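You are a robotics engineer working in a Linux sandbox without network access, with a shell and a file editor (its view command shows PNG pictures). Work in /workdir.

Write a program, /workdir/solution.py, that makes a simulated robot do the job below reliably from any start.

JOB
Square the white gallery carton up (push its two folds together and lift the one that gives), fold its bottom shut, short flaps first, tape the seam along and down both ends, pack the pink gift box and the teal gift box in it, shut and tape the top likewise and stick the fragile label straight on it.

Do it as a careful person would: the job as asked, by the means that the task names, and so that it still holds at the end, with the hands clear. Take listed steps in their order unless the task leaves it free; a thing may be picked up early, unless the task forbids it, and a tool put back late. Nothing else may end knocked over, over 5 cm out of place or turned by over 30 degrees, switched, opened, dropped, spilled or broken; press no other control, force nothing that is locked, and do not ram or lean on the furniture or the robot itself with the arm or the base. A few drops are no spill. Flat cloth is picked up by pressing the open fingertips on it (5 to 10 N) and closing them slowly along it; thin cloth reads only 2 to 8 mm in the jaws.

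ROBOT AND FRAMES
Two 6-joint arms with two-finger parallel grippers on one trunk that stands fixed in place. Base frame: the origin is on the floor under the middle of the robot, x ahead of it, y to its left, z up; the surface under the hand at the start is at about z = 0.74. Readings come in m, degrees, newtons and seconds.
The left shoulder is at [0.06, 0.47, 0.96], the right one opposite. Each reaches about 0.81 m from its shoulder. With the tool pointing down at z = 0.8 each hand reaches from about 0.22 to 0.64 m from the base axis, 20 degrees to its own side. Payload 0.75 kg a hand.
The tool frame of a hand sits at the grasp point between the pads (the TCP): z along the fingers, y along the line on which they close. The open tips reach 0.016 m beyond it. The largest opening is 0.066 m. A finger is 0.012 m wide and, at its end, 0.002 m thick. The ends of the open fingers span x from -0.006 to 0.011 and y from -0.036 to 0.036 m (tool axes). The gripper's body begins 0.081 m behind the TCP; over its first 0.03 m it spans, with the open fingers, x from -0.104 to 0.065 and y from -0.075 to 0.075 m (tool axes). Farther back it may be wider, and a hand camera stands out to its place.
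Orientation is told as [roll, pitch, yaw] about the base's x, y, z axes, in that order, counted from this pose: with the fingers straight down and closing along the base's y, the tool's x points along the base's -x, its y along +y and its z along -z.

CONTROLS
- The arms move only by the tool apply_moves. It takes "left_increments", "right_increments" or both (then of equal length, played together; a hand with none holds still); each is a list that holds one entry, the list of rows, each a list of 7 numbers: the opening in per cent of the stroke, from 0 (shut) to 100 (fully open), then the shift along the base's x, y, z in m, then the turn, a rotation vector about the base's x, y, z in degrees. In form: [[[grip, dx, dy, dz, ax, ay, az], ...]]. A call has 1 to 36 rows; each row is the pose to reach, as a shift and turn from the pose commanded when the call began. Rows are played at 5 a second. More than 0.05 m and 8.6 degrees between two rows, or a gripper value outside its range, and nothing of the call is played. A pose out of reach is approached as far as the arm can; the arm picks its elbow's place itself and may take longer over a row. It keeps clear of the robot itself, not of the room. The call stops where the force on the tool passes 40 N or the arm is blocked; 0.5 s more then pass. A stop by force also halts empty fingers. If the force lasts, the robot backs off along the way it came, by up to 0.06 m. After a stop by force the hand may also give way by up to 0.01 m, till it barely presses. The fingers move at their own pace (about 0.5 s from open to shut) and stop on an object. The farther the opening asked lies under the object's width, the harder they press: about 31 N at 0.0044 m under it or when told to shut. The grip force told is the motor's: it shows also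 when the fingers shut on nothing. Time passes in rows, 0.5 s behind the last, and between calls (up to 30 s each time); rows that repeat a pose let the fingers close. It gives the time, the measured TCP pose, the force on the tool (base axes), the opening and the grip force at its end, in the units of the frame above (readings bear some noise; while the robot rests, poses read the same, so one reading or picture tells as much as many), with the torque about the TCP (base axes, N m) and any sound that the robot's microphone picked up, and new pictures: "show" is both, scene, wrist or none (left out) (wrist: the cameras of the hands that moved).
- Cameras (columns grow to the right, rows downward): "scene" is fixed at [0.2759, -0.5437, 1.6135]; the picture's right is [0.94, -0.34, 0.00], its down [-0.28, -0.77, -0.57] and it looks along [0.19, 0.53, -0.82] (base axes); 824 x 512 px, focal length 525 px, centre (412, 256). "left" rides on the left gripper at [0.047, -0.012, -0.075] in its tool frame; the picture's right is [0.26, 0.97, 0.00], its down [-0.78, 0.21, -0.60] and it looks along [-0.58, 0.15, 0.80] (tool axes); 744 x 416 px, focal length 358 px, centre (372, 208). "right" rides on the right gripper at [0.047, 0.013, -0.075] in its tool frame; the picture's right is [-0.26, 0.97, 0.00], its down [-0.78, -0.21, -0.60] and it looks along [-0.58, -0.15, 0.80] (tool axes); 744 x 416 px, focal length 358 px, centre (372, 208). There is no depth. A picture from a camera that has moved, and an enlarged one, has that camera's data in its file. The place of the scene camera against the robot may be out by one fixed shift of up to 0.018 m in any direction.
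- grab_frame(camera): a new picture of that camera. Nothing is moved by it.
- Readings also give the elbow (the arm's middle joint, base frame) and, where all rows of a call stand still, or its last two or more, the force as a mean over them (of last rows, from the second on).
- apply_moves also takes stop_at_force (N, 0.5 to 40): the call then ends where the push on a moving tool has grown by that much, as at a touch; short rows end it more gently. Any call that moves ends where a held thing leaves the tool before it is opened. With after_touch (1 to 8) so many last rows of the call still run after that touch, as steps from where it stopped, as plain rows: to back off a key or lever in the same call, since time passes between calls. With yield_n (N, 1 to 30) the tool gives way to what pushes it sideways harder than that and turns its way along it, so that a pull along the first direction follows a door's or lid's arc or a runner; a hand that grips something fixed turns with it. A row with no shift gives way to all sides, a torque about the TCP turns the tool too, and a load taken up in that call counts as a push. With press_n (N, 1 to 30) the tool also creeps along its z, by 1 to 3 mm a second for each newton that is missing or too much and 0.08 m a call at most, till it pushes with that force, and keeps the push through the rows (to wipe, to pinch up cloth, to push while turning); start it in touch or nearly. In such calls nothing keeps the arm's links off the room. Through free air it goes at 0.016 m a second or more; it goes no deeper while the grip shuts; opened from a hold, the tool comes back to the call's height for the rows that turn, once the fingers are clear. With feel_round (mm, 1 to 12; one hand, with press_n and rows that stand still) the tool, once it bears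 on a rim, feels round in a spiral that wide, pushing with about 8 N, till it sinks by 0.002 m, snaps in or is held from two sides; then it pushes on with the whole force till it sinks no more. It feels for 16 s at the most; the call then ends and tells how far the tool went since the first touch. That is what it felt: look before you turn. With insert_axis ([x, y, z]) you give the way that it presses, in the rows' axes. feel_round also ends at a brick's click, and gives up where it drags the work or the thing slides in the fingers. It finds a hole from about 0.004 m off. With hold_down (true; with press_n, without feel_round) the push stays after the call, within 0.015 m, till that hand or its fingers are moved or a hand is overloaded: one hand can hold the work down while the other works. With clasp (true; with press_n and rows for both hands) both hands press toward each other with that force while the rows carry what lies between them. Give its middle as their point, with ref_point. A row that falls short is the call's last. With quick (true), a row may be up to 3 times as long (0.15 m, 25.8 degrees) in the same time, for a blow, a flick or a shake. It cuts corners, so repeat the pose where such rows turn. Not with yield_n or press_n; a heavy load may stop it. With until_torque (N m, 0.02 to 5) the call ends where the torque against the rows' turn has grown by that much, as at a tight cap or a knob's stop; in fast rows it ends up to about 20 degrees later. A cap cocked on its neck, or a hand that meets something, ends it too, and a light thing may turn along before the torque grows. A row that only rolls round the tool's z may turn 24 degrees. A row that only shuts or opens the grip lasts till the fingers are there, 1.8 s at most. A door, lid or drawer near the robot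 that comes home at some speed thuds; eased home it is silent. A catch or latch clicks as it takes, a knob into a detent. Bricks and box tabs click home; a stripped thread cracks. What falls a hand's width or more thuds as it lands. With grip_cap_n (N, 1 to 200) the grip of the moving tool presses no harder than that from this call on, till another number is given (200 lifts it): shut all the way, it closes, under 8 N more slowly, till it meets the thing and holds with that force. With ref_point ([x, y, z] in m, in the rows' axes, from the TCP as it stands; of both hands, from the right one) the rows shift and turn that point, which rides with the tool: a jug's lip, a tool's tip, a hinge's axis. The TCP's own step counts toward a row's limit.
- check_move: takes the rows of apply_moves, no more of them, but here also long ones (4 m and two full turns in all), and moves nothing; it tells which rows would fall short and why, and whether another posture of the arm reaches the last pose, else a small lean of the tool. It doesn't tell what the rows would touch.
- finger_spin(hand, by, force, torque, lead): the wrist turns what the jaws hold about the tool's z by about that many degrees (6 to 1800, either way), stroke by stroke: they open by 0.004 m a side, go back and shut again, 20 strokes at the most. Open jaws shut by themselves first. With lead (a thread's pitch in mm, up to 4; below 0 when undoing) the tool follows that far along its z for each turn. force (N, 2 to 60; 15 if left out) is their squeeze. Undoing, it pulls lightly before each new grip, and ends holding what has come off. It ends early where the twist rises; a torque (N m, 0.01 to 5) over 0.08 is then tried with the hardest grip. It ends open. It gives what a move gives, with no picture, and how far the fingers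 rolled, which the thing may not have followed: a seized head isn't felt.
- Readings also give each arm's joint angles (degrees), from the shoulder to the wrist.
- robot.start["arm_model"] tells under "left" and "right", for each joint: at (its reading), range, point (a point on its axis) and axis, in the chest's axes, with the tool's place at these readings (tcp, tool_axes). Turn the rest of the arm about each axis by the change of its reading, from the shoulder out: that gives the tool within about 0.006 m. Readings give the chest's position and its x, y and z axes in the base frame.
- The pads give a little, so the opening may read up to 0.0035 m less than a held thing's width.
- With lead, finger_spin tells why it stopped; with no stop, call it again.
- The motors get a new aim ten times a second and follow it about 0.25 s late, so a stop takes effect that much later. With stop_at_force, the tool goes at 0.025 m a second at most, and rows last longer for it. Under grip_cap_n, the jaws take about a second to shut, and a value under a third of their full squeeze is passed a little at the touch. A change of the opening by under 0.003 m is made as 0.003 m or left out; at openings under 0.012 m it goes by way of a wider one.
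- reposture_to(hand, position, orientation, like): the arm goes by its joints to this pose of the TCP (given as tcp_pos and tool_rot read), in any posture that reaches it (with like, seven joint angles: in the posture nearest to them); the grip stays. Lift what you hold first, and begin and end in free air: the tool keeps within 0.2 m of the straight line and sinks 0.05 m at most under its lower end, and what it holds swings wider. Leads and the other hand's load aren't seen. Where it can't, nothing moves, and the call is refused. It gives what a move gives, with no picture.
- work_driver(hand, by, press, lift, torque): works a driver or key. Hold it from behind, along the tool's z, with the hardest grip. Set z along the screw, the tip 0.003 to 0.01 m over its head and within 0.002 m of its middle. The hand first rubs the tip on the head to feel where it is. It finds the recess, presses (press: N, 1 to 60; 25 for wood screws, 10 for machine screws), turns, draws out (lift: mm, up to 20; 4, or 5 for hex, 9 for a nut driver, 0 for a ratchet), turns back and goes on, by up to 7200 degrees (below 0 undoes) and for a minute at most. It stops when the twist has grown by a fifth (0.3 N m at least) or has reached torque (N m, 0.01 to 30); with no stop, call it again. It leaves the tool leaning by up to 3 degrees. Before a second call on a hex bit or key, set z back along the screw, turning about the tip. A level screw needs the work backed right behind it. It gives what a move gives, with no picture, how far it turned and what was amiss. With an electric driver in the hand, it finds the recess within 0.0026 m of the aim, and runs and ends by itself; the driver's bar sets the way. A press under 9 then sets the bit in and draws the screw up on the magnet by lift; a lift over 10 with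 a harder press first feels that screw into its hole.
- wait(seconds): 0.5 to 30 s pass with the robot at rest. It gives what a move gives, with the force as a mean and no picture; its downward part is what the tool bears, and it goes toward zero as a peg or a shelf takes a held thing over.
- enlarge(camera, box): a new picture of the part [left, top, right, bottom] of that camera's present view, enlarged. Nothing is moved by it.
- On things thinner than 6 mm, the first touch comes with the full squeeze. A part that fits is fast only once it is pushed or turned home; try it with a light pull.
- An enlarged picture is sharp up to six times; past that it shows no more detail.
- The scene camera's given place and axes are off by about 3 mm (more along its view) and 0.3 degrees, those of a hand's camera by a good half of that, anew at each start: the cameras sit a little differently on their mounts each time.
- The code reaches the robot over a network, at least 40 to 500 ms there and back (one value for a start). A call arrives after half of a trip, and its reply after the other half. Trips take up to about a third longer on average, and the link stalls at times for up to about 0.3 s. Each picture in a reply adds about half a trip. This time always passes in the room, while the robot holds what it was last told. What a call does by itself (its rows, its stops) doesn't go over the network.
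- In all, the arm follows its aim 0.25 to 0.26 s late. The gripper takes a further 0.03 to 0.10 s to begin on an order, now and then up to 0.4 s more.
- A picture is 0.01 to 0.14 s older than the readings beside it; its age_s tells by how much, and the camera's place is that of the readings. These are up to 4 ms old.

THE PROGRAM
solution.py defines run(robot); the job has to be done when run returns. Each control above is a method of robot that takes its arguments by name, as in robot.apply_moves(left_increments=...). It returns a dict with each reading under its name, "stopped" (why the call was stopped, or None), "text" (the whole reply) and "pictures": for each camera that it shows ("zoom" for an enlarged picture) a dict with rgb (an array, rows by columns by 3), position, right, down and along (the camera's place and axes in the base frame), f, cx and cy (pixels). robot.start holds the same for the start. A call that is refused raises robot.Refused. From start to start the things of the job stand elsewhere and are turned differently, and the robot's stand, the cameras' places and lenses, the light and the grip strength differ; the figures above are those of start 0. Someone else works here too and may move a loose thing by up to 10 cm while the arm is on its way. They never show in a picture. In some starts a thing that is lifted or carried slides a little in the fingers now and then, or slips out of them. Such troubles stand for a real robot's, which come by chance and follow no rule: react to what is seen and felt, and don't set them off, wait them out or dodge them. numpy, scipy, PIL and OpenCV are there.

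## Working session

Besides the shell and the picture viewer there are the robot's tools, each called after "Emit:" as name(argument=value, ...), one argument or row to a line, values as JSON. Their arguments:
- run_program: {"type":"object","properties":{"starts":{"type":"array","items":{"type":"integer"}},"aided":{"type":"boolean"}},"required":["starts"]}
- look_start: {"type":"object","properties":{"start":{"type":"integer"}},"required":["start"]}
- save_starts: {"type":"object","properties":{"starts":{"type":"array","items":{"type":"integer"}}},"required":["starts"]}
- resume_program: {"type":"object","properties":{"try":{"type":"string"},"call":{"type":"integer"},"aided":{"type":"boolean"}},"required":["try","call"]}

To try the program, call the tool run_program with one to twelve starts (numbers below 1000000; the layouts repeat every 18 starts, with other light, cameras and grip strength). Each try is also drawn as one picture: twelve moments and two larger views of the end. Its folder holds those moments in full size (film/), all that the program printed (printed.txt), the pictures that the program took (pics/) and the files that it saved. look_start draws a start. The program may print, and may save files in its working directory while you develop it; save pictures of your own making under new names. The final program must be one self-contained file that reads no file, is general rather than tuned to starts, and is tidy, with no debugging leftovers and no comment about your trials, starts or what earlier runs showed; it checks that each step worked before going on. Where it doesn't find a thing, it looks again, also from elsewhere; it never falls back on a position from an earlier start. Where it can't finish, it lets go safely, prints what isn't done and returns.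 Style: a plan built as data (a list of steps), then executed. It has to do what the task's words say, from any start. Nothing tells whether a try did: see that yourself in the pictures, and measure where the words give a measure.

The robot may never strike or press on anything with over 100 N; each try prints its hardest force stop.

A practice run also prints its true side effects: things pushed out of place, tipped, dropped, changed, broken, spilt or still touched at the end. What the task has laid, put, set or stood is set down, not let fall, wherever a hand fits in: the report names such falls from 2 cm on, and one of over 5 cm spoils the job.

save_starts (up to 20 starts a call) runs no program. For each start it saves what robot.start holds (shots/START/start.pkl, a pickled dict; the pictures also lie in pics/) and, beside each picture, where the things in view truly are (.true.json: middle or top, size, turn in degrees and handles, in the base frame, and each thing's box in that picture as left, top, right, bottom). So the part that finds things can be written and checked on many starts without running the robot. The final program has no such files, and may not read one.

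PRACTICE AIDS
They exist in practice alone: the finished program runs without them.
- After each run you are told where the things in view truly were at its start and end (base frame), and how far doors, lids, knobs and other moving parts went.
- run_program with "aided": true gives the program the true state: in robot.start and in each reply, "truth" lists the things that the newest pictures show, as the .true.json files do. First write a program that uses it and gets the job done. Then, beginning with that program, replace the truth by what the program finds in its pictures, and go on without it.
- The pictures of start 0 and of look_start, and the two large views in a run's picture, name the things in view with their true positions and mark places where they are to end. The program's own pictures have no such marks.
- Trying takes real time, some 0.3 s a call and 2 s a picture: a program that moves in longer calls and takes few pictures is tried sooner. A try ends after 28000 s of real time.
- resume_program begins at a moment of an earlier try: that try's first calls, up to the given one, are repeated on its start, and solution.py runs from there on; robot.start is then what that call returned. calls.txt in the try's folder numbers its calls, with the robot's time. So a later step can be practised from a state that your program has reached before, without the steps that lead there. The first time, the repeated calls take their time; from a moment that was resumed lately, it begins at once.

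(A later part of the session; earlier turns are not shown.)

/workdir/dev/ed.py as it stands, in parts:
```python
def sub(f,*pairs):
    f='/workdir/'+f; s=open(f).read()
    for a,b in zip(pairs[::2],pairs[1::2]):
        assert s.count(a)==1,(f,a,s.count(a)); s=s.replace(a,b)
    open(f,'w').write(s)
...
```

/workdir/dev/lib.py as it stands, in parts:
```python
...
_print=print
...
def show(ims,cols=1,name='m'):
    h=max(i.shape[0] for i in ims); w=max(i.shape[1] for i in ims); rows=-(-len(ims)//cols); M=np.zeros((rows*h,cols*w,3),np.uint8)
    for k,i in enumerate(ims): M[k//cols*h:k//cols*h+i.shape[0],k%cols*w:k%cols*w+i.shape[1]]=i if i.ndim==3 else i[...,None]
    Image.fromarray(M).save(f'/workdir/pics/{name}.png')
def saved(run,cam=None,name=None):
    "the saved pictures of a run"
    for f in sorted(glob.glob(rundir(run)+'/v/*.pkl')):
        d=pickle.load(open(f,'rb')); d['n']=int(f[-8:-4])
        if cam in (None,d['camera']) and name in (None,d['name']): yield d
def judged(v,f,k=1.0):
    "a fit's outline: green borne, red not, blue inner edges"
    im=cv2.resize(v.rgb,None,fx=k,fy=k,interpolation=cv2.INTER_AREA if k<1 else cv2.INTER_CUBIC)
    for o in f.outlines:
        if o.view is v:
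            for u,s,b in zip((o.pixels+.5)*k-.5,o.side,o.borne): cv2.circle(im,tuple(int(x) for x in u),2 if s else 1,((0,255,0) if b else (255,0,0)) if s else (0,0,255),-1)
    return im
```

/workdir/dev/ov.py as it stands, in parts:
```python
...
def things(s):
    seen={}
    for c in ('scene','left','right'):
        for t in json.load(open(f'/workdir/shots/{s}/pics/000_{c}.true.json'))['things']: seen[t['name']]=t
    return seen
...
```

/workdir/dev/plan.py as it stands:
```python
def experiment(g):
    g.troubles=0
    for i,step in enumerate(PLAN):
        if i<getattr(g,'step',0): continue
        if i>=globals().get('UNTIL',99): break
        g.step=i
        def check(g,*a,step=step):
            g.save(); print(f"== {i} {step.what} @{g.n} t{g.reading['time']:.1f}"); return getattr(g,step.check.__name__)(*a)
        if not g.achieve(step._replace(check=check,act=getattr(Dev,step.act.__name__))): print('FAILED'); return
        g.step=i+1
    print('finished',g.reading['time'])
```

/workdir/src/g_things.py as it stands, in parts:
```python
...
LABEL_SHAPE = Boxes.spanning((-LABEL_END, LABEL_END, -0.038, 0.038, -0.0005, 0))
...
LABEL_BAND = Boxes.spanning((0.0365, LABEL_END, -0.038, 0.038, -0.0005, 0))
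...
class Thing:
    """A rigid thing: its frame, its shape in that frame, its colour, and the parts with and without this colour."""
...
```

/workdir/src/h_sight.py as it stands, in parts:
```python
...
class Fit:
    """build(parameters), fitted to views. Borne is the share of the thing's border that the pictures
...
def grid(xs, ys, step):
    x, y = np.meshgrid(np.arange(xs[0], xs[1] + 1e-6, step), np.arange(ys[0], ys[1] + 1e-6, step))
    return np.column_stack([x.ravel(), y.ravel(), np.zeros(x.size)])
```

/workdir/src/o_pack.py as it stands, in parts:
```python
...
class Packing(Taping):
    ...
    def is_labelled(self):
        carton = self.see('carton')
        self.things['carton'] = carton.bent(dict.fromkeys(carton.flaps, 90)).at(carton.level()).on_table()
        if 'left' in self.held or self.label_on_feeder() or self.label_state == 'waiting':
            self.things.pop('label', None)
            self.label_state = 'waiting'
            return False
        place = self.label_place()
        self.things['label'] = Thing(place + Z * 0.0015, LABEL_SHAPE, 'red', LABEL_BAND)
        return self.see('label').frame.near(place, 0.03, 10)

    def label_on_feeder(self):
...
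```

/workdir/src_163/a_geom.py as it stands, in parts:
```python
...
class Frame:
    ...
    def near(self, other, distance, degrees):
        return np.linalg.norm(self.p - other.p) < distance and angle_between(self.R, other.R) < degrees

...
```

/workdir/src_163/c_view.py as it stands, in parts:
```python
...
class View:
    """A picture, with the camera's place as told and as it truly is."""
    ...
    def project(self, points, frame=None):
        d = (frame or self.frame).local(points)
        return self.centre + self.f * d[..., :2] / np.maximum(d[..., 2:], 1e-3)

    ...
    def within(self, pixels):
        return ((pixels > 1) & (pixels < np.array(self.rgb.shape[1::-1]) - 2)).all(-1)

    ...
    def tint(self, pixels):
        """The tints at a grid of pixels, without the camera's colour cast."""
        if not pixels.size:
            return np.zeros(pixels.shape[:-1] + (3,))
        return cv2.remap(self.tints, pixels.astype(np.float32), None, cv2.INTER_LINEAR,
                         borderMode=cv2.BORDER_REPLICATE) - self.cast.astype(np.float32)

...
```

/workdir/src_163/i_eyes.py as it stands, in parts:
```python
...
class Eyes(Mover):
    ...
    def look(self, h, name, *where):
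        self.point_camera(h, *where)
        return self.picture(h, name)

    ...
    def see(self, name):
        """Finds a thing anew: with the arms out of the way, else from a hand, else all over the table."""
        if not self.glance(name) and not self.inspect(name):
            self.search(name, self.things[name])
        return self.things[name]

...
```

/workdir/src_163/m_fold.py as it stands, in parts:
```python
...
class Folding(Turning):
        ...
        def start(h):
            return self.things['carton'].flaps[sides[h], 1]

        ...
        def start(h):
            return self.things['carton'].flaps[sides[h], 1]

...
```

```bash
cd /workdir; ls runs | tail -8; dev/sum 169 169 20; dev/log 169_start150 400 150 | grep -E "gun|^==" | head -70; diff -r src src_163
```

```text
163_start155
163_start156
163_start157
163_start158
163_start159
164_start150
169_start1067
169_start150
#### 169_start1067 0@1,58 1@58,64 2@64,88,120,151,177 3@178,197 4@198,215,238 5@242,264 6@265,357 7@368,401,417 8@418,444,478 9@484,511,536 10@542,558 11@559,582 12@586,615 13@616,709 14@720 15@720,751 16@752,769
  search 60 gun T[ 462 -505  769] yaw-2.0 tilt0 d[-10   5   0] dyaw-0.4
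  search 61 pink g T[330 139 757] yaw-87.0 tilt0 d[-10   4   0] dyaw-0.2
  search 62 teal g T[414 127 757] yaw-99.0 tilt0 d[-10   4   0] dyaw-0.1
  search 63 feeder T[522 158 815] yaw-79.0 tilt0 d[-12   5   0] dyaw-0.2
  see 90 carton 1v b1.00 s0.12 T[ 446 -174  746] psi73 up0.00 sk-88 [0,0,0,0] [0,0,0,0] | d[-10   4   0] r[0 0 0] sk-0 [0,0,0,0] [0,0,0,0]
square the carton up: the finger has missed the lower flap
   at 116 ['lift_fold:1761']
  see 122 carton 1v b1.00 s0.12 T[ 447 -176  747] psi73 up0.00 sk-88 [0,0,0,0] [0,0,0,0] | d[-10   4   0] r[0 0 0] sk-0 [0,-1,0,0] [1,0,0,0]
  see 179 carton 1v b0.98 s0.06 T[485 -93 814] psi76 up0.00 sk1 [0,0,1,0] [0,0,0,0] | d[-10   4   0] r[0 0 0] sk-0 [0,0,-1,0] [1,0,0,0]
  see 180 carton 1v b0.98 s0.06 T[485 -93 814] psi76 up0.00 sk1 [0,0,1,0] [0,0,0,0] | d[-10   4   0] r[0 0 0] sk-0 [0,0,0,0] [1,0,0,0]
  see 185 carton 2v b0.96 s0.06 T[485 -93 814] psi76 up0.00 sk1 [0,0,1,0] [0,0,0,0] | d[-10   4   0] r[0 0 0] sk-0 [0,0,0,0] [1,0,0,0]
  STOP 231 stopped in row 32 (left hand): the held thing left the tool; the commanded pose is now the measured one
  see 253 carton 3v b0.99 s0.10 T[ 417 -161  861] psi136 up1.00 sk-3 [100,0,100,-2] [0,0,0,1] | d[-10   4   0] r[0 0 0] sk0 [1,1,3,-2] [0,1,0,-1]
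  see 271 gun 2v b0.95 s0.04 T[ 462 -505  769] yaw-2.0 tilt0 d[-11   5   0] dyaw0.4
  repose refused 349 right [ -10.   -6.  124. -123.  -12.  -44.]
tape left ......######...###
   ... 19 more
  see 772 feeder 1v b0.84 s0.18 T[ 440 -142  845] yaw-136.0 tilt1 d[ 70 305 -30] dyaw-32.9
   unsure 772 1v b0.00 s0.31
  see 773 label 1v b1.00 s0.34 T[ 440 -142  845] yaw-136.0 tilt1 d[-12   3   2] dyaw0.3
finished 1493.8
#### 169_start150 0@1,61 1@61,76 2@76,96,135,161 3@162,182 4@183,199,222 5@226,259 6@260,364 7@376,407,427 8@433,462,498 9@507,531,566 10@575,606 11@606,630 12@638,680 13@687,810 14@832 15@837,870,876,888,895
  STOP 215 stopped in row 32 (left hand): the held thing left the tool; the commanded pose is now the measured one
   unsure 238 3v b0.65 s0.09
   unsure 246 3v b0.68 s0.10
tape left ############...###
   unsure 429 1v b0.55 s0.11
   unsure 434 1v b0.50 s0.11
   unsure 464 1v b0.46 s0.11
  held 488 [2 1 0] [ 0.2  0.5 -0.6] T[ 437 -275  958] yaw-153.0 tilt1 d[2 5 1] dyaw-0.3 
   unsure 489 1v b0.42 s0.11
   unsure 499 1v b0.49 s0.11
  see 507 pink g 1v b0.98 s0.15 T[ 454 -316  767] yaw-154.0 tilt2 d[  4   2 -10] dyaw0.3
   unsure 508 1v b0.49 s0.17
   unsure 533 1v b0.48 s0.11
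  held 559 [ 0 -2  1] [ 0.2 -0.4 -0.8] T[ 434 -275  955] yaw26.0 tilt0 d[2 5 1] dyaw0.4 
   unsure 560 1v b0.40 s0.11
   unsure 567 1v b0.52 s0.11
   ... 49 more
  see 903 feeder 1v b0.76 s0.13 T[ 432 -138  845] yaw-138.0 tilt1 d[150 399 -30] dyaw44.8
   unsure 903 1v b0.00 s0.35
  see 904 label 1v b1.00 s0.66 T[ 432 -138  845] yaw-138.0 tilt1 d[ -18 -125    2] dyaw-31.7
FAILED
== 0 find the carton and calibrate on it @1 t0.0
== 0 find the carton and calibrate on it @61 t171.1
== 1 find the other things @61 t171.1
  search 67 gun T[ 503 -453  769] yaw10.0 tilt0 d[5 2 0] dyaw0.2
== 1 find the other things @76 t210.8
== 2 square the carton up @76 t210.8
== 2 square the carton up @96 t245.9
== 2 square the carton up @135 t306.6
== 2 square the carton up @161 t354.0
== 3 stand the carton with its bottom up @162 t355.9
== 3 stand the carton with its bottom up @182 t407.2
== 4 fold the short flaps of the bottom @183 t409.3
== 4 fold the short flaps of the bottom @199 t446.3
== 4 fold the short flaps of the bottom @222 t500.5
== 5 fold the long flaps of the bottom @226 t511.5
== 5 fold the long flaps of the bottom @259 t596.1
== 6 tape the bottom @260 t598.2
   277 r taking_the_gun [7, 19]
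  see 280 gun 2v b0.75 s0.06 T[ 503 -453  769] yaw10.0 tilt0 d[2 2 0] dyaw-0.3
  gun 303 [-47 -18  -8] [-1.   1.9 -0.4] [2 1 1] 
  gun 305 [-47 -18  -8] [-1.1  2.  -0.5] [2 1 1] 
  gun felt [114   1] 0.3
  gun 320 [-54 -17  -7] [ 0.3  2.1 -1.3] [ 2  2 -1] 
== near wall @335 t747.7
  gun 343 [-54 -17  -7] [ 0.3  2.1 -1.3] [ 1  1 -1] UNSEEN
  gun felt [110  45] 0.3
   360 r laying_the_gun [0, 44]
== 6 tape the bottom @364 t824.1
== 7 turn the carton over @376 t859.8
== 7 turn the carton over @407 t933.7
== 7 turn the carton over @427 t978.4
== 8 pack the pink gift box @433 t986.8
== 8 pack the pink gift box @462 t1030.5
== 8 pack the pink gift box @498 t1088.8
== 9 pack the teal gift box @507 t1106.7
== 9 pack the teal gift box @531 t1146.4
== 9 pack the teal gift box @566 t1213.5
== 10 stand the carton with its top up @575 t1231.7
== 10 stand the carton with its top up @606 t1288.5
== 11 fold the short flaps of the top @606 t1288.5
== 11 fold the short flaps of the top @630 t1346.3
== 12 fold the long flaps of the top @638 t1364.2
== 12 fold the long flaps of the top @680 t1474.4
== 13 tape the top @687 t1490.9
   715 r taking_the_gun [0, 44]
  see 718 gun 2v b0.69 s0.06 T[ 502 -546  769] yaw11.0 tilt0 d[3 6 0] dyaw-1.3
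  see 719 gun 1v b0.55 s0.10 T[ 502 -546  769] yaw11.0 tilt0 d[3 6 0] dyaw-1.3
  see 723 gun 1v b0.98 s0.06 T[ 502 -546  769] yaw11.0 tilt0 d[6 1 0] dyaw0.5
   724 r taking_the_gun [0, 44]
  see 727 gun 2v b0.73 s0.06 T[ 502 -546  769] yaw11.0 tilt0 d[3 1 0] dyaw-0.4
  gun 748 [-43 -18  -5] [-1.1  0.7 -0.4] [2 1 1] 
  gun 750 [-43 -18  -5] [-1.6  0.9 -1.6] [3 0 0] 
  gun felt [116  -1] 0.6
  gun 765 [-48 -17  -5] [-0.   0.8 -1.1] [ 2  2 -2] 
== near wall @781 t1683.1
  gun 789 [-48 -17  -5] [-0.   0.8 -1.1] [ 2  0 -2] UNSEEN
  gun felt [112  40] 0.6
   806 r laying_the_gun [7, 19]
== 13 tape the top @810 t1757.7
== 14 put the gun back @832 t1811.6
  see 833 gun 1v b0.52 s0.09 T[ 496 -455  769] yaw10.0 tilt0 d[9 4 0] dyaw-0.3
  see 837 gun 1v b0.99 s0.05 T[ 496 -455  769] yaw10.0 tilt0 d[5 2 0] dyaw0.4
== 15 lay the label on @837 t1817.0
== 15 lay the label on @870 t1882.1
== 15 lay the label on @876 t1894.2
== 15 lay the label on @888 t1926.1
== 15 lay the label on @895 t1939.3
diff -r src/g_things.py src_163/g_things.py
70,73d69
<     def shows_its_mark(self, view):
<         """Whether the view has what tells the thing from others of its colour."""
<         return True
< 
150,156d145
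< 
<     def shows_its_mark(self, view):
<         """Wood may be as amber as the tape, but not as red as the handle."""
<         handle = self.frame(grid((-0.14, -0.032), (-0.02, -0.014), 0.006))
<         roll = disc(GUN_ROLL, ROLL_RADIUS, TAPE_HALF).at(self.frame)
<         shown = handle[view.shows(handle) & ~roll.hide(view.frame.p, handle)]
<         return view.likeness('red', view.project(shown)[None]).sum() > 4 + 0.3 * len(shown)
diff -r src/h_sight.py src_163/h_sight.py
112,113c112
<         return (self.borne > SURE and (self.slack[:3] < (0.4, 0.4, 0.75)).all()
<                 and any(self.thing.shows_its_mark(o.view) for o in self.outlines))
---
>         return self.borne > SURE and (self.slack[:3] < (0.4, 0.4, 0.75)).all()
```

```bash
cd /workdir; dev/log 169_start150 48 170; cat > /tmp/a.py <<'E'
exec(open('/workdir/dev/lib.py').read())
ims=[]
for d in saved('169_start150',None,'label'):
    v=d['view']; L=d['things']['label']; f=Fit(L.varied,L.spread,[v]); _print(d['n'],d['camera'],round(f.borne,2),f.slack.round(2),L.frame.p.round(3))
    ims.append(judged(v,f,0.7))
show(ims[:9],3)
E
python3 /tmp/a.py
```

```text
#### 169_start150
   unsure 839 1v b0.52 s0.10
  see 839 carton 1v b0.52 s0.10 T[ 407 -159  792] psi132 up1.00 sk1 [97,91,95,91] [90,90,92,90] | d[2 4 1] r[0 0 0] sk1 [-8,0,-8,-1] [5,0,-3,0]
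  see 843 carton 1v b0.93 s0.19 T[ 407 -159  792] psi132 up1.00 sk1 [97,91,95,91] [90,90,92,90] | d[4 4 2] r[-1  0  0] sk0 [-8,0,-8,-1] [5,0,-3,0]
  see 844 feeder 1v b0.99 s0.11 T[585 260 815] yaw-93.0 tilt0 d[-3  2  0] dyaw-0.4
   846 l taking_the_label [10, 80, 90]
  see 849 feeder 2v b0.97 s0.11 T[585 260 815] yaw-93.0 tilt0 d[-3  2  0] dyaw-0.4
   858 l laying_the_label [10, 90]
   unsure 860 2v b0.60 s0.09
  see 860 carton 2v b0.60 s0.09 T[ 407 -159  792] psi132 up1.00 sk1 [97,91,95,91] [90,90,92,90] | d[4 4 0] r[0 0 0] sk0 [-7,-1,-5,-1] [0,0,-2,0]
== 15 lay the label on @870 t1882.1
   unsure 872 1v b0.52 s0.10
  see 872 carton 1v b0.52 s0.10 T[ 406 -156  792] psi132 up1.00 sk1 [96,90,94,91] [90,90,92,90] | d[6 2 0] r[0 0 0] sk0 [-6,0,-4,-1] [0,0,-2,0]
  see 876 carton 1v b0.93 s0.19 T[ 406 -156  792] psi132 up1.00 sk1 [96,90,94,91] [90,90,92,90] | d[4 5 2] r[-1  0  0] sk0 [-6,-1,-4,-1] [0,0,-2,0]
  see 877 feeder 1v b0.76 s0.13 T[ 432 -138  845] yaw-138.0 tilt1 d[150 399 -30] dyaw44.7
   unsure 877 1v b0.00 s0.35
  see 878 label 1v b1.00 s0.66 T[ 432 -138  845] yaw-138.0 tilt1 d[ -18 -125    2] dyaw-31.7
lay the label on: the label does not lie straight on the carton
   at 878 []
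== 15 lay the label on @876 t1894.2
   unsure 879 1v b0.42 s0.11
  see 879 carton 1v b0.42 s0.11 T[ 406 -156  792] psi132 up1.00 sk1 [96,90,94,91] [90,90,92,90] | d[4 5 0] r[0 0 0] sk0 [-6,0,-4,-1] [0,0,-2,0]
   unsure 883 1v b0.67 s0.24
  see 883 carton 1v b0.67 s0.24 T[ 406 -156  792] psi132 up1.00 sk1 [96,90,94,91] [90,90,92,90] | d[4 5 0] r[0 0 0] sk0 [-6,0,-4,-1] [0,0,-2,0]
  see 888 carton 1v b0.88 s0.21 T[ 406 -156  792] psi132 up1.00 sk1 [96,90,94,91] [90,90,92,90] | d[4 4 2] r[-1 -1  0] sk0 [-6,0,-4,-1] [0,0,-2,0]
  search 888 carton T[ 406 -156  792] psi132 up1.00 sk1 [96,90,94,91] [90,90,92,90] | d[4 4 2] r[-1 -1  0] sk0 [-6,0,-4,-1] [0,0,-2,0]
  see 889 feeder 1v b0.76 s0.13 T[ 432 -138  845] yaw-138.0 tilt1 d[150 399 -30] dyaw44.8
   unsure 889 1v b0.00 s0.34
  see 890 label 1v b1.00 s0.66 T[ 432 -138  845] yaw-138.0 tilt1 d[ -19 -125    2] dyaw-31.8
lay the label on: the label does not lie straight on the carton
   at 890 []
== 15 lay the label on @888 t1926.1
   unsure 891 1v b0.43 s0.10
  see 891 carton 1v b0.43 s0.10 T[ 406 -156  792] psi132 up1.00 sk1 [96,90,94,91] [90,90,92,90] | d[4 4 0] r[0 0 0] sk0 [-6,0,-4,-1] [0,0,-2,0]
  see 895 carton 1v b0.76 s0.19 T[ 406 -156  792] psi132 up1.00 sk1 [96,90,94,91] [90,90,92,90] | d[5 3 3] r[0 1 1] sk-0 [-6,-1,-4,-1] [0,0,-2,0]
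  see 896 feeder 1v b0.78 s0.13 T[ 432 -138  845] yaw-138.0 tilt1 d[150 399 -30] dyaw44.8
   unsure 896 1v b0.00 s0.33
  see 897 label 1v b1.00 s0.66 T[ 432 -138  845] yaw-138.0 tilt1 d[ -19 -125    2] dyaw-31.6
lay the label on: the label does not lie straight on the carton
   at 897 []
== 15 lay the label on @895 t1939.3
   unsure 898 1v b0.43 s0.16
  see 898 carton 1v b0.43 s0.16 T[ 406 -156  792] psi132 up1.00 sk1 [96,90,94,91] [90,90,92,90] | d[5 3 0] r[0 0 1] sk-0 [-6,0,-4,-1] [0,0,-2,0]
  see 902 carton 1v b0.88 s0.21 T[ 406 -156  792] psi132 up1.00 sk1 [96,90,94,91] [90,90,92,90] | d[4 4 2] r[-1 -1 -1] sk0 [-6,-1,-4,-1] [0,0,-2,0]
  see 903 feeder 1v b0.76 s0.13 T[ 432 -138  845] yaw-138.0 tilt1 d[150 399 -30] dyaw44.8
   unsure 903 1v b0.00 s0.35
  see 904 label 1v b1.00 s0.66 T[ 432 -138  845] yaw-138.0 tilt1 d[ -18 -125    2] dyaw-31.7
FAILED
end call 904 real 2778 cpu 340
878 scene 0.0 [0.17 0.16 0.52] [ 0.43  -0.133  0.847]
890 scene 0.0 [0.17 0.16 0.52] [ 0.43  -0.133  0.847]
897 scene 0.0 [0.17 0.16 0.52] [ 0.431 -0.134  0.847]
904 scene 0.0 [0.17 0.16 0.52] [ 0.43  -0.133  0.847]
```

View /workdir/pics/m.png

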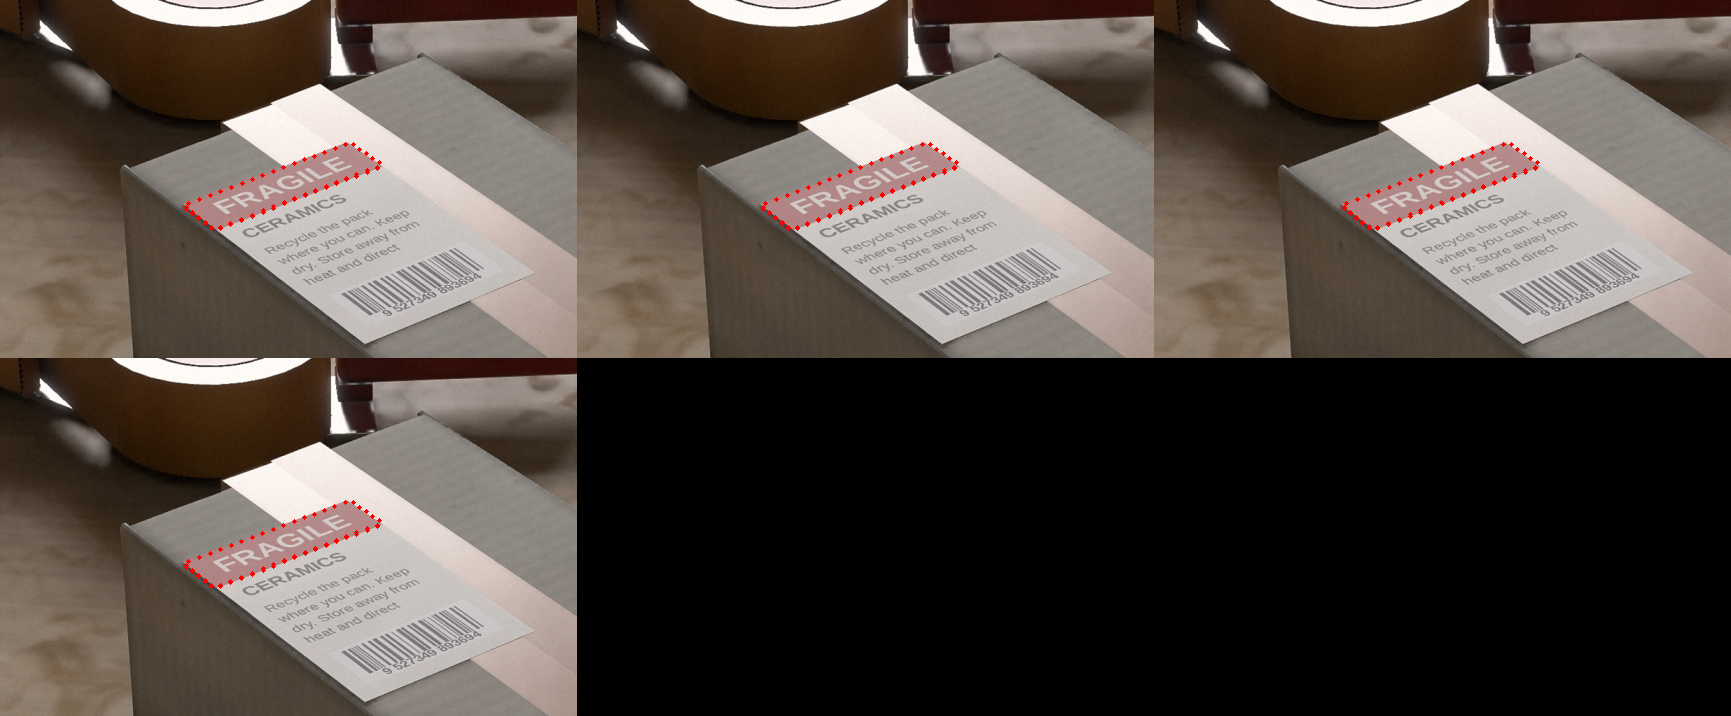

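```bash
cd /workdir; cat > /tmp/e.py <<'E'
exec(open('/workdir/dev/ed.py').read())
sub('src/o_pack.py','''        self.things['label'] = Thing(place + Z * 0.0015, LABEL_SHAPE, 'red', LABEL_BAND)
        return self.see('label').frame.near(place, 0.03, 10)
''','''        for look in (self.glance, self.inspect):    # glare may pale the band in one view
            self.things['label'] = Thing(place + Z * 0.0015, LABEL_SHAPE, 'red', LABEL_BAND)
            if look('label') and self.things['label'].frame.near(place, 0.03, 10):
                return True
        return False
''')
E
python3 /tmp/e.py; cat > /tmp/a.py <<'E'
exec(open('/workdir/dev/lib.py').read())
d=next(saved('169_start150',None,'label')); v=d['view']; L=d['things']['label']
P=L.frame(grid((0.039,0.054),(-0.035,0.035),0.002)); t=v.tint(v.project(P)[None])[0]
_print('cast',v.cast.round(2),'band',np.percentile(t,[10,50,90],axis=0).round(2).tolist())
out=[]
for s in sorted(map(int,os.listdir('/workdir/shots'))):
    st=pickle.load(open(f'/workdir/shots/{s}/start.pkl','rb')); v=View(st['pictures']['scene'])
    if v.frame.p[1]<0: continue
    P=grid((0.3,0.65),(-0.6,0.0),0.01)+Z*0.74; px=v.project(P); px=px[v.within(px)].astype(int); c=v.rgb[px[:,1],px[:,0]].astype(float)
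    out.append((round(float((c.min(1)>190).mean()),2),s,v.frame.p.round(2).tolist()))
_print(len(out)); [_print(o) for o in sorted(out)[::-1]]
E
python3 /tmp/a.py
```

```text
cast [0.   0.09 0.01] band [[-0.31, -0.0, -0.14], [-0.29, 0.16, -0.13], [-0.01, 0.19, -0.03]]
34
(0.47, 1040, [0.14, 0.9, 1.57])
(0.41, 2, [0.08, 0.76, 1.71])
(0.31, 1030, [0.07, 0.45, 1.61])
(0.31, 24, [-0.31, 0.96, 2.04])
(0.3, 1059, [0.11, 0.65, 1.33])
(0.29, 67, [-0.03, 0.24, 1.62])
(0.27, 1062, [-0.07, 0.72, 2.23])
(0.26, 1051, [-0.02, 0.44, 1.59])
(0.26, 1015, [-0.23, 0.95, 2.12])
(0.24, 1041, [0.02, 0.4, 1.56])
(0.22, 132, [-0.11, 1.65, 2.16])
(0.21, 1055, [-0.28, 0.73, 2.19])
(0.21, 1016, [-0.17, 0.69, 1.8])
(0.18, 1034, [0.05, 0.44, 1.64])
(0.18, 59, [0.06, 0.35, 1.58])
(0.14, 1019, [-0.01, 0.41, 1.6])
(0.12, 10, [0.2, 0.59, 1.49])
(0.11, 1036, [0.05, 0.41, 1.57])
(0.09, 150, [0.33, 0.71, 1.4])
(0.06, 8, [0.16, 0.56, 1.58])
(0.05, 60, [0.17, 0.8, 1.85])
(0.02, 1050, [0.26, 0.72, 1.37])
(0.02, 1001, [-0.12, 0.52, 1.42])
(0.01, 1061, [-0.0, 0.4, 1.58])
(0.01, 1046, [0.33, 0.64, 1.39])
(0.01, 1000, [-0.01, 0.41, 1.52])
(0.01, 5, [0.15, 0.61, 1.37])
(0.0, 1066, [-0.1, 0.42, 1.53])
(0.0, 1043, [-0.15, 0.5, 1.34])
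(0.0, 1039, [0.11, 0.32, 1.63])
(0.0, 1031, [0.07, 0.43, 1.53])
(0.0, 1022, [0.29, 0.43, 1.59])
(0.0, 16, [0.09, 0.47, 1.63])
(0.0, 7, [-0.05, 0.43, 1.6])
```

```bash
cd /workdir; dev/mk dev/plan.py PATIENCE=8
```

```text
built
```

Emit:
run_program(
  starts=[1040,1050,1046,1059,1022,1030],
  aided=true,
)

```text
start 1040: the program ran to its end; ended at 2747 s after 1287 calls; force stops 0; side effects: none; picture: runs/170_start1040/film.png
truly, at the start (base frame, m): white gallery carton middle [0.52, -0.12, 0.742], turned -90.0 degrees; pink gift box middle [0.42, 0.136, 0.757], turned -100.0 degrees; white gallery carton inside top [0.475, -0.12, 0.813], turned -90.0 degrees; teal gift box middle [0.527, 0.148, 0.757], turned -85.0 degrees; fragile label middle [0.638, 0.158, 0.815], turned -85.0 degrees; white gallery carton front bottom flap middle [0.434, -0.12, 0.742], turned to 0.0 degrees (shut 90.0, open 0.0); white gallery carton left bottom flap middle [0.438, -0.09, 0.748], turned to 0.0 degrees (shut 90.0, open 0.0); white gallery carton back bottom flap middle [0.434, -0.26, 0.751], turned to 0.0 degrees (shut 90.0, open 0.0); white gallery carton left wall middle [0.52, -0.09, 0.748], turned to 2.0 degrees (shut 90.0, open 0.0); white gallery carton back wall middle [0.52, -0.26, 0.751], turned to 178.0 degrees (shut 90.0, open 0.0); white gallery carton left top flap middle [0.602, -0.09, 0.748], turned to 0.0 degrees (shut 90.0, open 0.0); white gallery carton front top flap middle [0.606, -0.12, 0.742], turned to 0.0 degrees (shut 90.0, open 0.0); white gallery carton back top flap middle [0.606, -0.26, 0.751], turned to 0.0 degrees (shut 90.0, open 0.0); label feeder middle [0.664, 0.16, 0.777], turned -85.0 degrees
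truly, at the end (base frame, m): white gallery carton middle [0.467, -0.093, 0.792], turned -45.0 degrees; fragile label middle [0.439, -0.126, 0.845], turned -135.0 degrees; red tape gun middle [0.515, -0.527, 0.769], turned 7.0 degrees; white gallery carton back wall middle [0.366, -0.196, 0.792], turned to 90.4 degrees (shut 90.0, open 0.0); white gallery carton back top flap middle [0.391, -0.171, 0.843], turned to 90.2 degrees (shut 90.0, open 0.0); white gallery carton right top flap middle [0.464, -0.191, 0.839], turned to 90.5 degrees (shut 90.0, open 0.0); white gallery carton right wall middle [0.489, -0.216, 0.792], turned to 89.6 degrees (shut 90.0, open 0.0); white gallery carton front top flap middle [0.442, -0.119, 0.843], turned to 90.4 degrees (shut 90.0, open 0.0); white gallery carton left top flap middle [0.369, -0.098, 0.839], turned to 90.7 degrees (shut 90.0, open 0.0)
truly, parts that move: white gallery carton front bottom flap turns from 90 (shut) to 0 (open) degrees: 0 at the start, -1.5 to 90.9 on the way, 90 at the end; white gallery carton left bottom flap turns from 90 (shut) to 0 (open) degrees: 0 at the start, 0 to 154.7 on the way, 89.7 at the end; white gallery carton back bottom flap turns from 90 (shut) to 0 (open) degrees: 0 at the start, -0.6 to 90.8 on the way, 90 at the end; white gallery carton left wall turns from 90 (shut) to 0 (open) degrees: 2 at the start, 2 to 135 on the way, 89.6 at the end; white gallery carton back wall turns from 90 (shut) to 0 (open) degrees: 178 at the start, 45 to 178 on the way, 90.4 at the end; white gallery carton left top flap turns from 90 (shut) to 0 (open) degrees: 0 at the start, 0 to 154.5 on the way, 90.7 at the end; white gallery carton front top flap turns from 90 (shut) to 0 (open) degrees: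 0 at the start, -0.8 to 90.5 on the way, 90.4 at the end; white gallery carton back top flap turns from 90 (shut) to 0 (open) degrees: 0 at the start, -0.6 to 90.4 on the way, 90.2 at the end

start 1050: the program ran to its end; ended at 1528 s after 734 calls; force stops 0; side effects: none; picture: runs/170_start1050/film.png
truly, at the start (base frame, m): white gallery carton middle [0.47, -0.02, 0.742], turned -90.0 degrees; pink gift box middle [0.379, 0.22, 0.757], turned -93.0 degrees; white gallery carton inside top [0.425, -0.02, 0.813], turned -90.0 degrees; teal gift box middle [0.473, 0.229, 0.757], turned -105.0 degrees; fragile label middle [0.585, 0.26, 0.815], turned -93.0 degrees; white gallery carton front bottom flap middle [0.384, -0.02, 0.742], turned to 0.0 degrees (shut 90.0, open 0.0); white gallery carton back bottom flap middle [0.384, -0.16, 0.751], turned to 0.0 degrees (shut 90.0, open 0.0); white gallery carton left bottom flap middle [0.388, 0.01, 0.748], turned to 0.0 degrees (shut 90.0, open 0.0); white gallery carton back wall middle [0.47, -0.16, 0.751], turned to 178.0 degrees (shut 90.0, open 0.0); white gallery carton left wall middle [0.47, 0.01, 0.748], turned to 2.0 degrees (shut 90.0, open 0.0); white gallery carton left top flap middle [0.552, 0.01, 0.748], turned to 0.0 degrees (shut 90.0, open 0.0); white gallery carton front top flap middle [0.556, -0.02, 0.742], turned to 0.0 degrees (shut 90.0, open 0.0); white gallery carton back top flap middle [0.556, -0.16, 0.751], turned to 0.0 degrees (shut 90.0, open 0.0); label feeder middle [0.611, 0.259, 0.777], turned -93.0 degrees
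truly, at the end (base frame, m): white gallery carton middle [0.456, -0.112, 0.792], turned -45.0 degrees; fragile label middle [0.432, -0.148, 0.845], turned -135.0 degrees; white gallery carton back top flap middle [0.381, -0.19, 0.843], turned to 90.4 degrees (shut 90.0, open 0.0); white gallery carton back wall middle [0.355, -0.215, 0.792], turned to 90.7 degrees (shut 90.0, open 0.0); red tape gun middle [0.496, -0.457, 0.769], turned 11.0 degrees; white gallery carton right wall middle [0.478, -0.236, 0.792], turned to 89.3 degrees (shut 90.0, open 0.0); white gallery carton front top flap middle [0.431, -0.138, 0.843], turned to 90.5 degrees (shut 90.0, open 0.0); white gallery carton left top flap middle [0.359, -0.117, 0.837], turned to 93.6 degrees (shut 90.0, open 0.0); white gallery carton left wall middle [0.334, -0.092, 0.792], turned to 89.3 degrees (shut 90.0, open 0.0)
truly, parts that move: white gallery carton front bottom flap turns from 90 (shut) to 0 (open) degrees: 0 at the start, -0.2 to 90.6 on the way, 90 at the end; white gallery carton back bottom flap turns from 90 (shut) to 0 (open) degrees: 0 at the start, -0.5 to 90.5 on the way, 90 at the end; white gallery carton left bottom flap turns from 90 (shut) to 0 (open) degrees: 0 at the start, 0 to 155.4 on the way, 89.7 at the end; white gallery carton back wall turns from 90 (shut) to 0 (open) degrees: 178 at the start, 45 to 178 on the way, 90.7 at the end; white gallery carton left wall turns from 90 (shut) to 0 (open) degrees: 2 at the start, 2 to 135 on the way, 89.3 at the end; white gallery carton left top flap turns from 90 (shut) to 0 (open) degrees: 0 at the start, 0 to 155.6 on the way, 93.6 at the end; white gallery carton front top flap turns from 90 (shut) to 0 (open) degrees: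 0 at the start, -0.6 to 90.6 on the way, 90.5 at the end; white gallery carton back top flap turns from 90 (shut) to 0 (open) degrees: 0 at the start, -0.9 to 90.6 on the way, 90.4 at the end

start 1046: the program ran to its end; ended at 1443 s after 758 calls; force stops 0; side effects: none; picture: runs/170_start1046/film.png
truly, at the start (base frame, m): white gallery carton middle [0.52, -0.12, 0.742], turned -90.0 degrees; pink gift box middle [0.408, 0.117, 0.757], turned -95.0 degrees; white gallery carton inside top [0.475, -0.12, 0.813], turned -90.0 degrees; teal gift box middle [0.548, 0.159, 0.757], turned -75.0 degrees; fragile label middle [0.647, 0.14, 0.815], turned -91.0 degrees; white gallery carton front bottom flap middle [0.434, -0.12, 0.742], turned to 0.0 degrees (shut 90.0, open 0.0); white gallery carton left bottom flap middle [0.438, -0.09, 0.748], turned to 0.0 degrees (shut 90.0, open 0.0); white gallery carton back bottom flap middle [0.434, -0.26, 0.751], turned to 0.0 degrees (shut 90.0, open 0.0); white gallery carton left wall middle [0.52, -0.09, 0.748], turned to 2.0 degrees (shut 90.0, open 0.0); white gallery carton back wall middle [0.52, -0.26, 0.751], turned to 178.0 degrees (shut 90.0, open 0.0); white gallery carton left top flap middle [0.602, -0.09, 0.748], turned to 0.0 degrees (shut 90.0, open 0.0); white gallery carton front top flap middle [0.606, -0.12, 0.742], turned to 0.0 degrees (shut 90.0, open 0.0); white gallery carton back top flap middle [0.606, -0.26, 0.751], turned to 0.0 degrees (shut 90.0, open 0.0); label feeder middle [0.673, 0.14, 0.777], turned -91.0 degrees
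truly, at the end (base frame, m): white gallery carton middle [0.47, -0.1, 0.792], turned -48.0 degrees; fragile label middle [0.44, -0.134, 0.845], turned -138.0 degrees; red tape gun middle [0.558, -0.539, 0.769], turned 2.0 degrees; white gallery carton back wall middle [0.366, -0.199, 0.792], turned to 91.9 degrees (shut 90.0, open 0.0); white gallery carton back top flap middle [0.393, -0.175, 0.843], turned to 90.2 degrees (shut 90.0, open 0.0); white gallery carton right top flap middle [0.461, -0.199, 0.839], turned to 90.4 degrees (shut 90.0, open 0.0); white gallery carton right wall middle [0.486, -0.225, 0.792], turned to 88.1 degrees (shut 90.0, open 0.0); white gallery carton front top flap middle [0.443, -0.124, 0.843], turned to 90.4 degrees (shut 90.0, open 0.0); white gallery carton left top flap middle [0.375, -0.099, 0.838], turned to 91.2 degrees (shut 90.0, open 0.0)
truly, parts that move: white gallery carton front bottom flap turns from 90 (shut) to 0 (open) degrees: 0 at the start, -0.3 to 90.6 on the way, 90 at the end; white gallery carton left bottom flap turns from 90 (shut) to 0 (open) degrees: 0 at the start, -0.6 to 162.2 on the way, 89.7 at the end; white gallery carton back bottom flap turns from 90 (shut) to 0 (open) degrees: 0 at the start, -0.4 to 90.5 on the way, 90 at the end; white gallery carton left wall turns from 90 (shut) to 0 (open) degrees: 2 at the start, 2 to 135 on the way, 88.1 at the end; white gallery carton back wall turns from 90 (shut) to 0 (open) degrees: 178 at the start, 45 to 178 on the way, 91.9 at the end; white gallery carton left top flap turns from 90 (shut) to 0 (open) degrees: 0 at the start, 0 to 158.6 on the way, 91.2 at the end; white gallery carton front top flap turns from 90 (shut) to 0 (open) degrees: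 0 at the start, -1.7 to 90.4 on the way, 90.4 at the end; white gallery carton back top flap turns from 90 (shut) to 0 (open) degrees: 0 at the start, -1.4 to 90.4 on the way, 90.2 at the end

start 1059: the program ran to its end; ended at 1710 s after 871 calls; force stops 0; side effects: none; picture: runs/170_start1059/film.png
truly, at the start (base frame, m): white gallery carton middle [0.42, -0.12, 0.742], turned -90.0 degrees; pink gift box middle [0.311, 0.145, 0.757], turned -89.0 degrees; white gallery carton inside top [0.375, -0.12, 0.813], turned -90.0 degrees; teal gift box middle [0.435, 0.158, 0.757], turned -94.0 degrees; fragile label middle [0.536, 0.142, 0.815], turned -86.0 degrees; white gallery carton left bottom flap middle [0.338, -0.09, 0.748], turned to 0.0 degrees (shut 90.0, open 0.0); white gallery carton front bottom flap middle [0.334, -0.12, 0.742], turned to 0.0 degrees (shut 90.0, open 0.0); white gallery carton back bottom flap middle [0.334, -0.26, 0.751], turned to 0.0 degrees (shut 90.0, open 0.0); white gallery carton left wall middle [0.42, -0.09, 0.748], turned to 2.0 degrees (shut 90.0, open 0.0); white gallery carton back wall middle [0.42, -0.26, 0.751], turned to 178.0 degrees (shut 90.0, open 0.0); white gallery carton left top flap middle [0.502, -0.09, 0.748], turned to 0.0 degrees (shut 90.0, open 0.0); white gallery carton front top flap middle [0.506, -0.12, 0.742], turned to 0.0 degrees (shut 90.0, open 0.0); white gallery carton back top flap middle [0.506, -0.26, 0.751], turned to 0.0 degrees (shut 90.0, open 0.0); label feeder middle [0.562, 0.144, 0.777], turned -86.0 degrees
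truly, at the end (base frame, m): white gallery carton middle [0.472, -0.101, 0.792], turned -46.0 degrees; fragile label middle [0.447, -0.136, 0.845], turned -136.0 degrees; red tape gun middle [0.433, -0.552, 0.769], turned -22.0 degrees; white gallery carton back wall middle [0.371, -0.204, 0.792], turned to 92.0 degrees (shut 90.0, open 0.0); white gallery carton back top flap middle [0.397, -0.179, 0.843], turned to 90.3 degrees (shut 90.0, open 0.0); white gallery carton right wall middle [0.492, -0.226, 0.792], turned to 88.0 degrees (shut 90.0, open 0.0); white gallery carton front top flap middle [0.446, -0.126, 0.843], turned to 90.4 degrees (shut 90.0, open 0.0); white gallery carton left top flap middle [0.376, -0.104, 0.837], turned to 93.1 degrees (shut 90.0, open 0.0)
truly, parts that move: white gallery carton left bottom flap turns from 90 (shut) to 0 (open) degrees: 0 at the start, -0.3 to 159.7 on the way, 89.7 at the end; white gallery carton front bottom flap turns from 90 (shut) to 0 (open) degrees: 0 at the start, -1.5 to 90.6 on the way, 90 at the end; white gallery carton back bottom flap turns from 90 (shut) to 0 (open) degrees: 0 at the start, -0.6 to 90.5 on the way, 90 at the end; white gallery carton left wall turns from 90 (shut) to 0 (open) degrees: 2 at the start, 2 to 135 on the way, 88 at the end; white gallery carton back wall turns from 90 (shut) to 0 (open) degrees: 178 at the start, 45 to 178 on the way, 92 at the end; white gallery carton left top flap turns from 90 (shut) to 0 (open) degrees: 0 at the start, 0 to 157 on the way, 93.1 at the end; white gallery carton front top flap turns from 90 (shut) to 0 (open) degrees: 0 at the start, -0.5 to 90.5 on the way, 90.4 at the end; white gallery carton back top flap turns from 90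 (shut) to 0 (open) degrees: 0 at the start, -1 to 90.5 on the way, 90.3 at the end

start 1022: the program ran to its end; ended at 1649 s after 730 calls; force stops 0; side effects: none; picture: runs/170_start1022/film.png
truly, at the start (base frame, m): white gallery carton middle [0.52, -0.12, 0.742], turned -90.0 degrees; pink gift box middle [0.42, 0.136, 0.757], turned -100.0 degrees; white gallery carton inside top [0.475, -0.12, 0.813], turned -90.0 degrees; teal gift box middle [0.527, 0.148, 0.757], turned -85.0 degrees; fragile label middle [0.638, 0.158, 0.815], turned -85.0 degrees; white gallery carton back bottom flap middle [0.434, -0.26, 0.751], turned to 0.0 degrees (shut 90.0, open 0.0); white gallery carton front bottom flap middle [0.434, -0.12, 0.742], turned to 0.0 degrees (shut 90.0, open 0.0); white gallery carton left bottom flap middle [0.438, -0.09, 0.748], turned to 0.0 degrees (shut 90.0, open 0.0); white gallery carton back wall middle [0.52, -0.26, 0.751], turned to 178.0 degrees (shut 90.0, open 0.0); white gallery carton left wall middle [0.52, -0.09, 0.748], turned to 2.0 degrees (shut 90.0, open 0.0); white gallery carton back top flap middle [0.606, -0.26, 0.751], turned to 0.0 degrees (shut 90.0, open 0.0); white gallery carton front top flap middle [0.606, -0.12, 0.742], turned to 0.0 degrees (shut 90.0, open 0.0); white gallery carton left top flap middle [0.602, -0.09, 0.748], turned to 0.0 degrees (shut 90.0, open 0.0); label feeder middle [0.664, 0.16, 0.777], turned -85.0 degrees; red tape gun middle [0.519, -0.521, 0.769], turned 8.0 degrees
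truly, at the end (base frame, m): white gallery carton middle [0.469, -0.105, 0.792], turned -47.0 degrees; fragile label middle [0.439, -0.14, 0.845], turned -138.0 degrees; white gallery carton back top flap middle [0.391, -0.18, 0.843], turned to 90.3 degrees (shut 90.0, open 0.0); white gallery carton back wall middle [0.365, -0.204, 0.792], turned to 90.7 degrees (shut 90.0, open 0.0); white gallery carton right top flap middle [0.462, -0.203, 0.839], turned to 90.9 degrees (shut 90.0, open 0.0); red tape gun middle [0.515, -0.527, 0.769], turned 8.0 degrees; white gallery carton right wall middle [0.486, -0.229, 0.792], turned to 89.3 degrees (shut 90.0, open 0.0); white gallery carton back bottom flap middle [0.391, -0.18, 0.742], turned to 90.0 degrees (shut 90.0, open 0.0); white gallery carton front top flap middle [0.443, -0.129, 0.843], turned to 90.4 degrees (shut 90.0, open 0.0); white gallery carton left top flap middle [0.372, -0.106, 0.839], turned to 90.9 degrees (shut 90.0, open 0.0); white gallery carton left wall middle [0.347, -0.08, 0.792], turned to 89.3 degrees (shut 90.0, open 0.0)
truly, parts that move: white gallery carton back bottom flap turns from 90 (shut) to 0 (open) degrees: 0 at the start, -0.4 to 91.2 on the way, 90 at the end; white gallery carton front bottom flap turns from 90 (shut) to 0 (open) degrees: 0 at the start, -0.1 to 91.2 on the way, 90 at the end; white gallery carton left bottom flap turns from 90 (shut) to 0 (open) degrees: 0 at the start, -0.2 to 166.7 on the way, 89.7 at the end; white gallery carton back wall turns from 90 (shut) to 0 (open) degrees: 178 at the start, 45 to 178 on the way, 90.7 at the end; white gallery carton left wall turns from 90 (shut) to 0 (open) degrees: 2 at the start, 2 to 135 on the way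, 89.3 at the end; white gallery carton back top flap turns from 90 (shut) to 0 (open) degrees: 0 at the start, -5.6 to 90.5 on the way, 90.3 at the end; white gallery carton front top flap turns from 90 (shut) to 0 (open) degrees: 0 at the start, -0.5 to 90.5 on the way, 90.4 at the end; white gallery carton left top flap turns from 90 (shut) to 0 (open) degrees: 0 at the start, 0 to 142.5 on the way, 90.9 at the end

start 1030: the program ran to its end; ended at 2169 s after 977 calls; force stops 0; side effects: none; picture: runs/170_start1030/film.png
truly, at the start (base frame, m): white gallery carton middle [0.419, -0.072, 0.742], turned -90.0 degrees; pink gift box middle [0.304, 0.213, 0.757], turned -76.0 degrees; white gallery carton inside top [0.375, -0.072, 0.813], turned -90.0 degrees; teal gift box middle [0.417, 0.17, 0.757], turned -101.0 degrees; fragile label middle [0.531, 0.221, 0.815], turned -100.0 degrees; white gallery carton left bottom flap middle [0.337, -0.042, 0.748], turned to 0.0 degrees (shut 90.0, open 0.0); white gallery carton front bottom flap middle [0.333, -0.072, 0.742], turned to 0.0 degrees (shut 90.0, open 0.0); white gallery carton left wall middle [0.419, -0.042, 0.748], turned to 2.0 degrees (shut 90.0, open 0.0); white gallery carton back bottom flap middle [0.333, -0.212, 0.751], turned to 0.0 degrees (shut 90.0, open 0.0); white gallery carton back wall middle [0.419, -0.212, 0.751], turned to 178.0 degrees (shut 90.0, open 0.0); white gallery carton left top flap middle [0.502, -0.042, 0.748], turned to 0.0 degrees (shut 90.0, open 0.0); white gallery carton front top flap middle [0.506, -0.072, 0.742], turned to 0.0 degrees (shut 90.0, open 0.0); white gallery carton back top flap middle [0.505, -0.212, 0.751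], turned to 0.0 degrees (shut 90.0, open 0.0); label feeder middle [0.556, 0.216, 0.777], turned -100.0 degrees; carton leaflet middle [0.767, -0.163, 0.873], turned -89.0 degrees
truly, at the end (base frame, m): white gallery carton middle [0.47, -0.108, 0.792], turned -50.0 degrees; fragile label middle [0.442, -0.139, 0.845], turned -141.0 degrees; red tape gun middle [0.456, -0.473, 0.769], turned -8.0 degrees; white gallery carton back top flap middle [0.388, -0.178, 0.843], turned to 90.4 degrees (shut 90.0, open 0.0); white gallery carton back wall middle [0.36, -0.201, 0.792], turned to 90.7 degrees (shut 90.0, open 0.0); white gallery carton right top flap middle [0.457, -0.205, 0.838], turned to 92.4 degrees (shut 90.0, open 0.0); white gallery carton right wall middle [0.48, -0.233, 0.792], turned to 89.3 degrees (shut 90.0, open 0.0); white gallery carton back bottom flap middle [0.388, -0.178, 0.742], turned to 90.0 degrees (shut 90.0, open 0.0); white gallery carton front top flap middle [0.442, -0.131, 0.843], turned to 90.5 degrees (shut 90.0, open 0.0); white gallery carton left top flap middle [0.373, -0.103, 0.837], turned to 93.4 degrees (shut 90.0, open 0.0); label feeder middle [0.556, 0.216, 0.777], turned -100.0 degrees; white gallery carton left wall middle [0.35, -0.076, 0.792], turned to 89.3 degrees (shut 90.0, open 0.0)
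truly, parts that move: white gallery carton left bottom flap turns from 90 (shut) to 0 (open) degrees: 0 at the start, 0 to 157.1 on the way, 89.7 at the end; white gallery carton front bottom flap turns from 90 (shut) to 0 (open) degrees: 0 at the start, -0.3 to 90.7 on the way, 90 at the end; white gallery carton left wall turns from 90 (shut) to 0 (open) degrees: 2 at the start, 2 to 135 on the way, 89.3 at the end; white gallery carton back bottom flap turns from 90 (shut) to 0 (open) degrees: 0 at the start, -0.8 to 90.7 on the way, 90 at the end; white gallery carton back wall turns from 90 (shut) to 0 (open) degrees: 178 at the start, 45 to 178 on the way, 90.7 at the end; white gallery carton left top flap turns from 90 (shut) to 0 (open) degrees: 0 at the start, 0 to 158.4 on the way, 93.4 at the end; white gallery carton front top flap turns from 90 (shut) to 0 (open) degrees: 0 at the start, -0.4 to 90.6 on the way, 90.5 at the end; white gallery carton back top flap turns from 90 (shut) to 0 (open) degrees: 0 at the start, -2.9 to 90.5 on the way, 90.4 at the end
```

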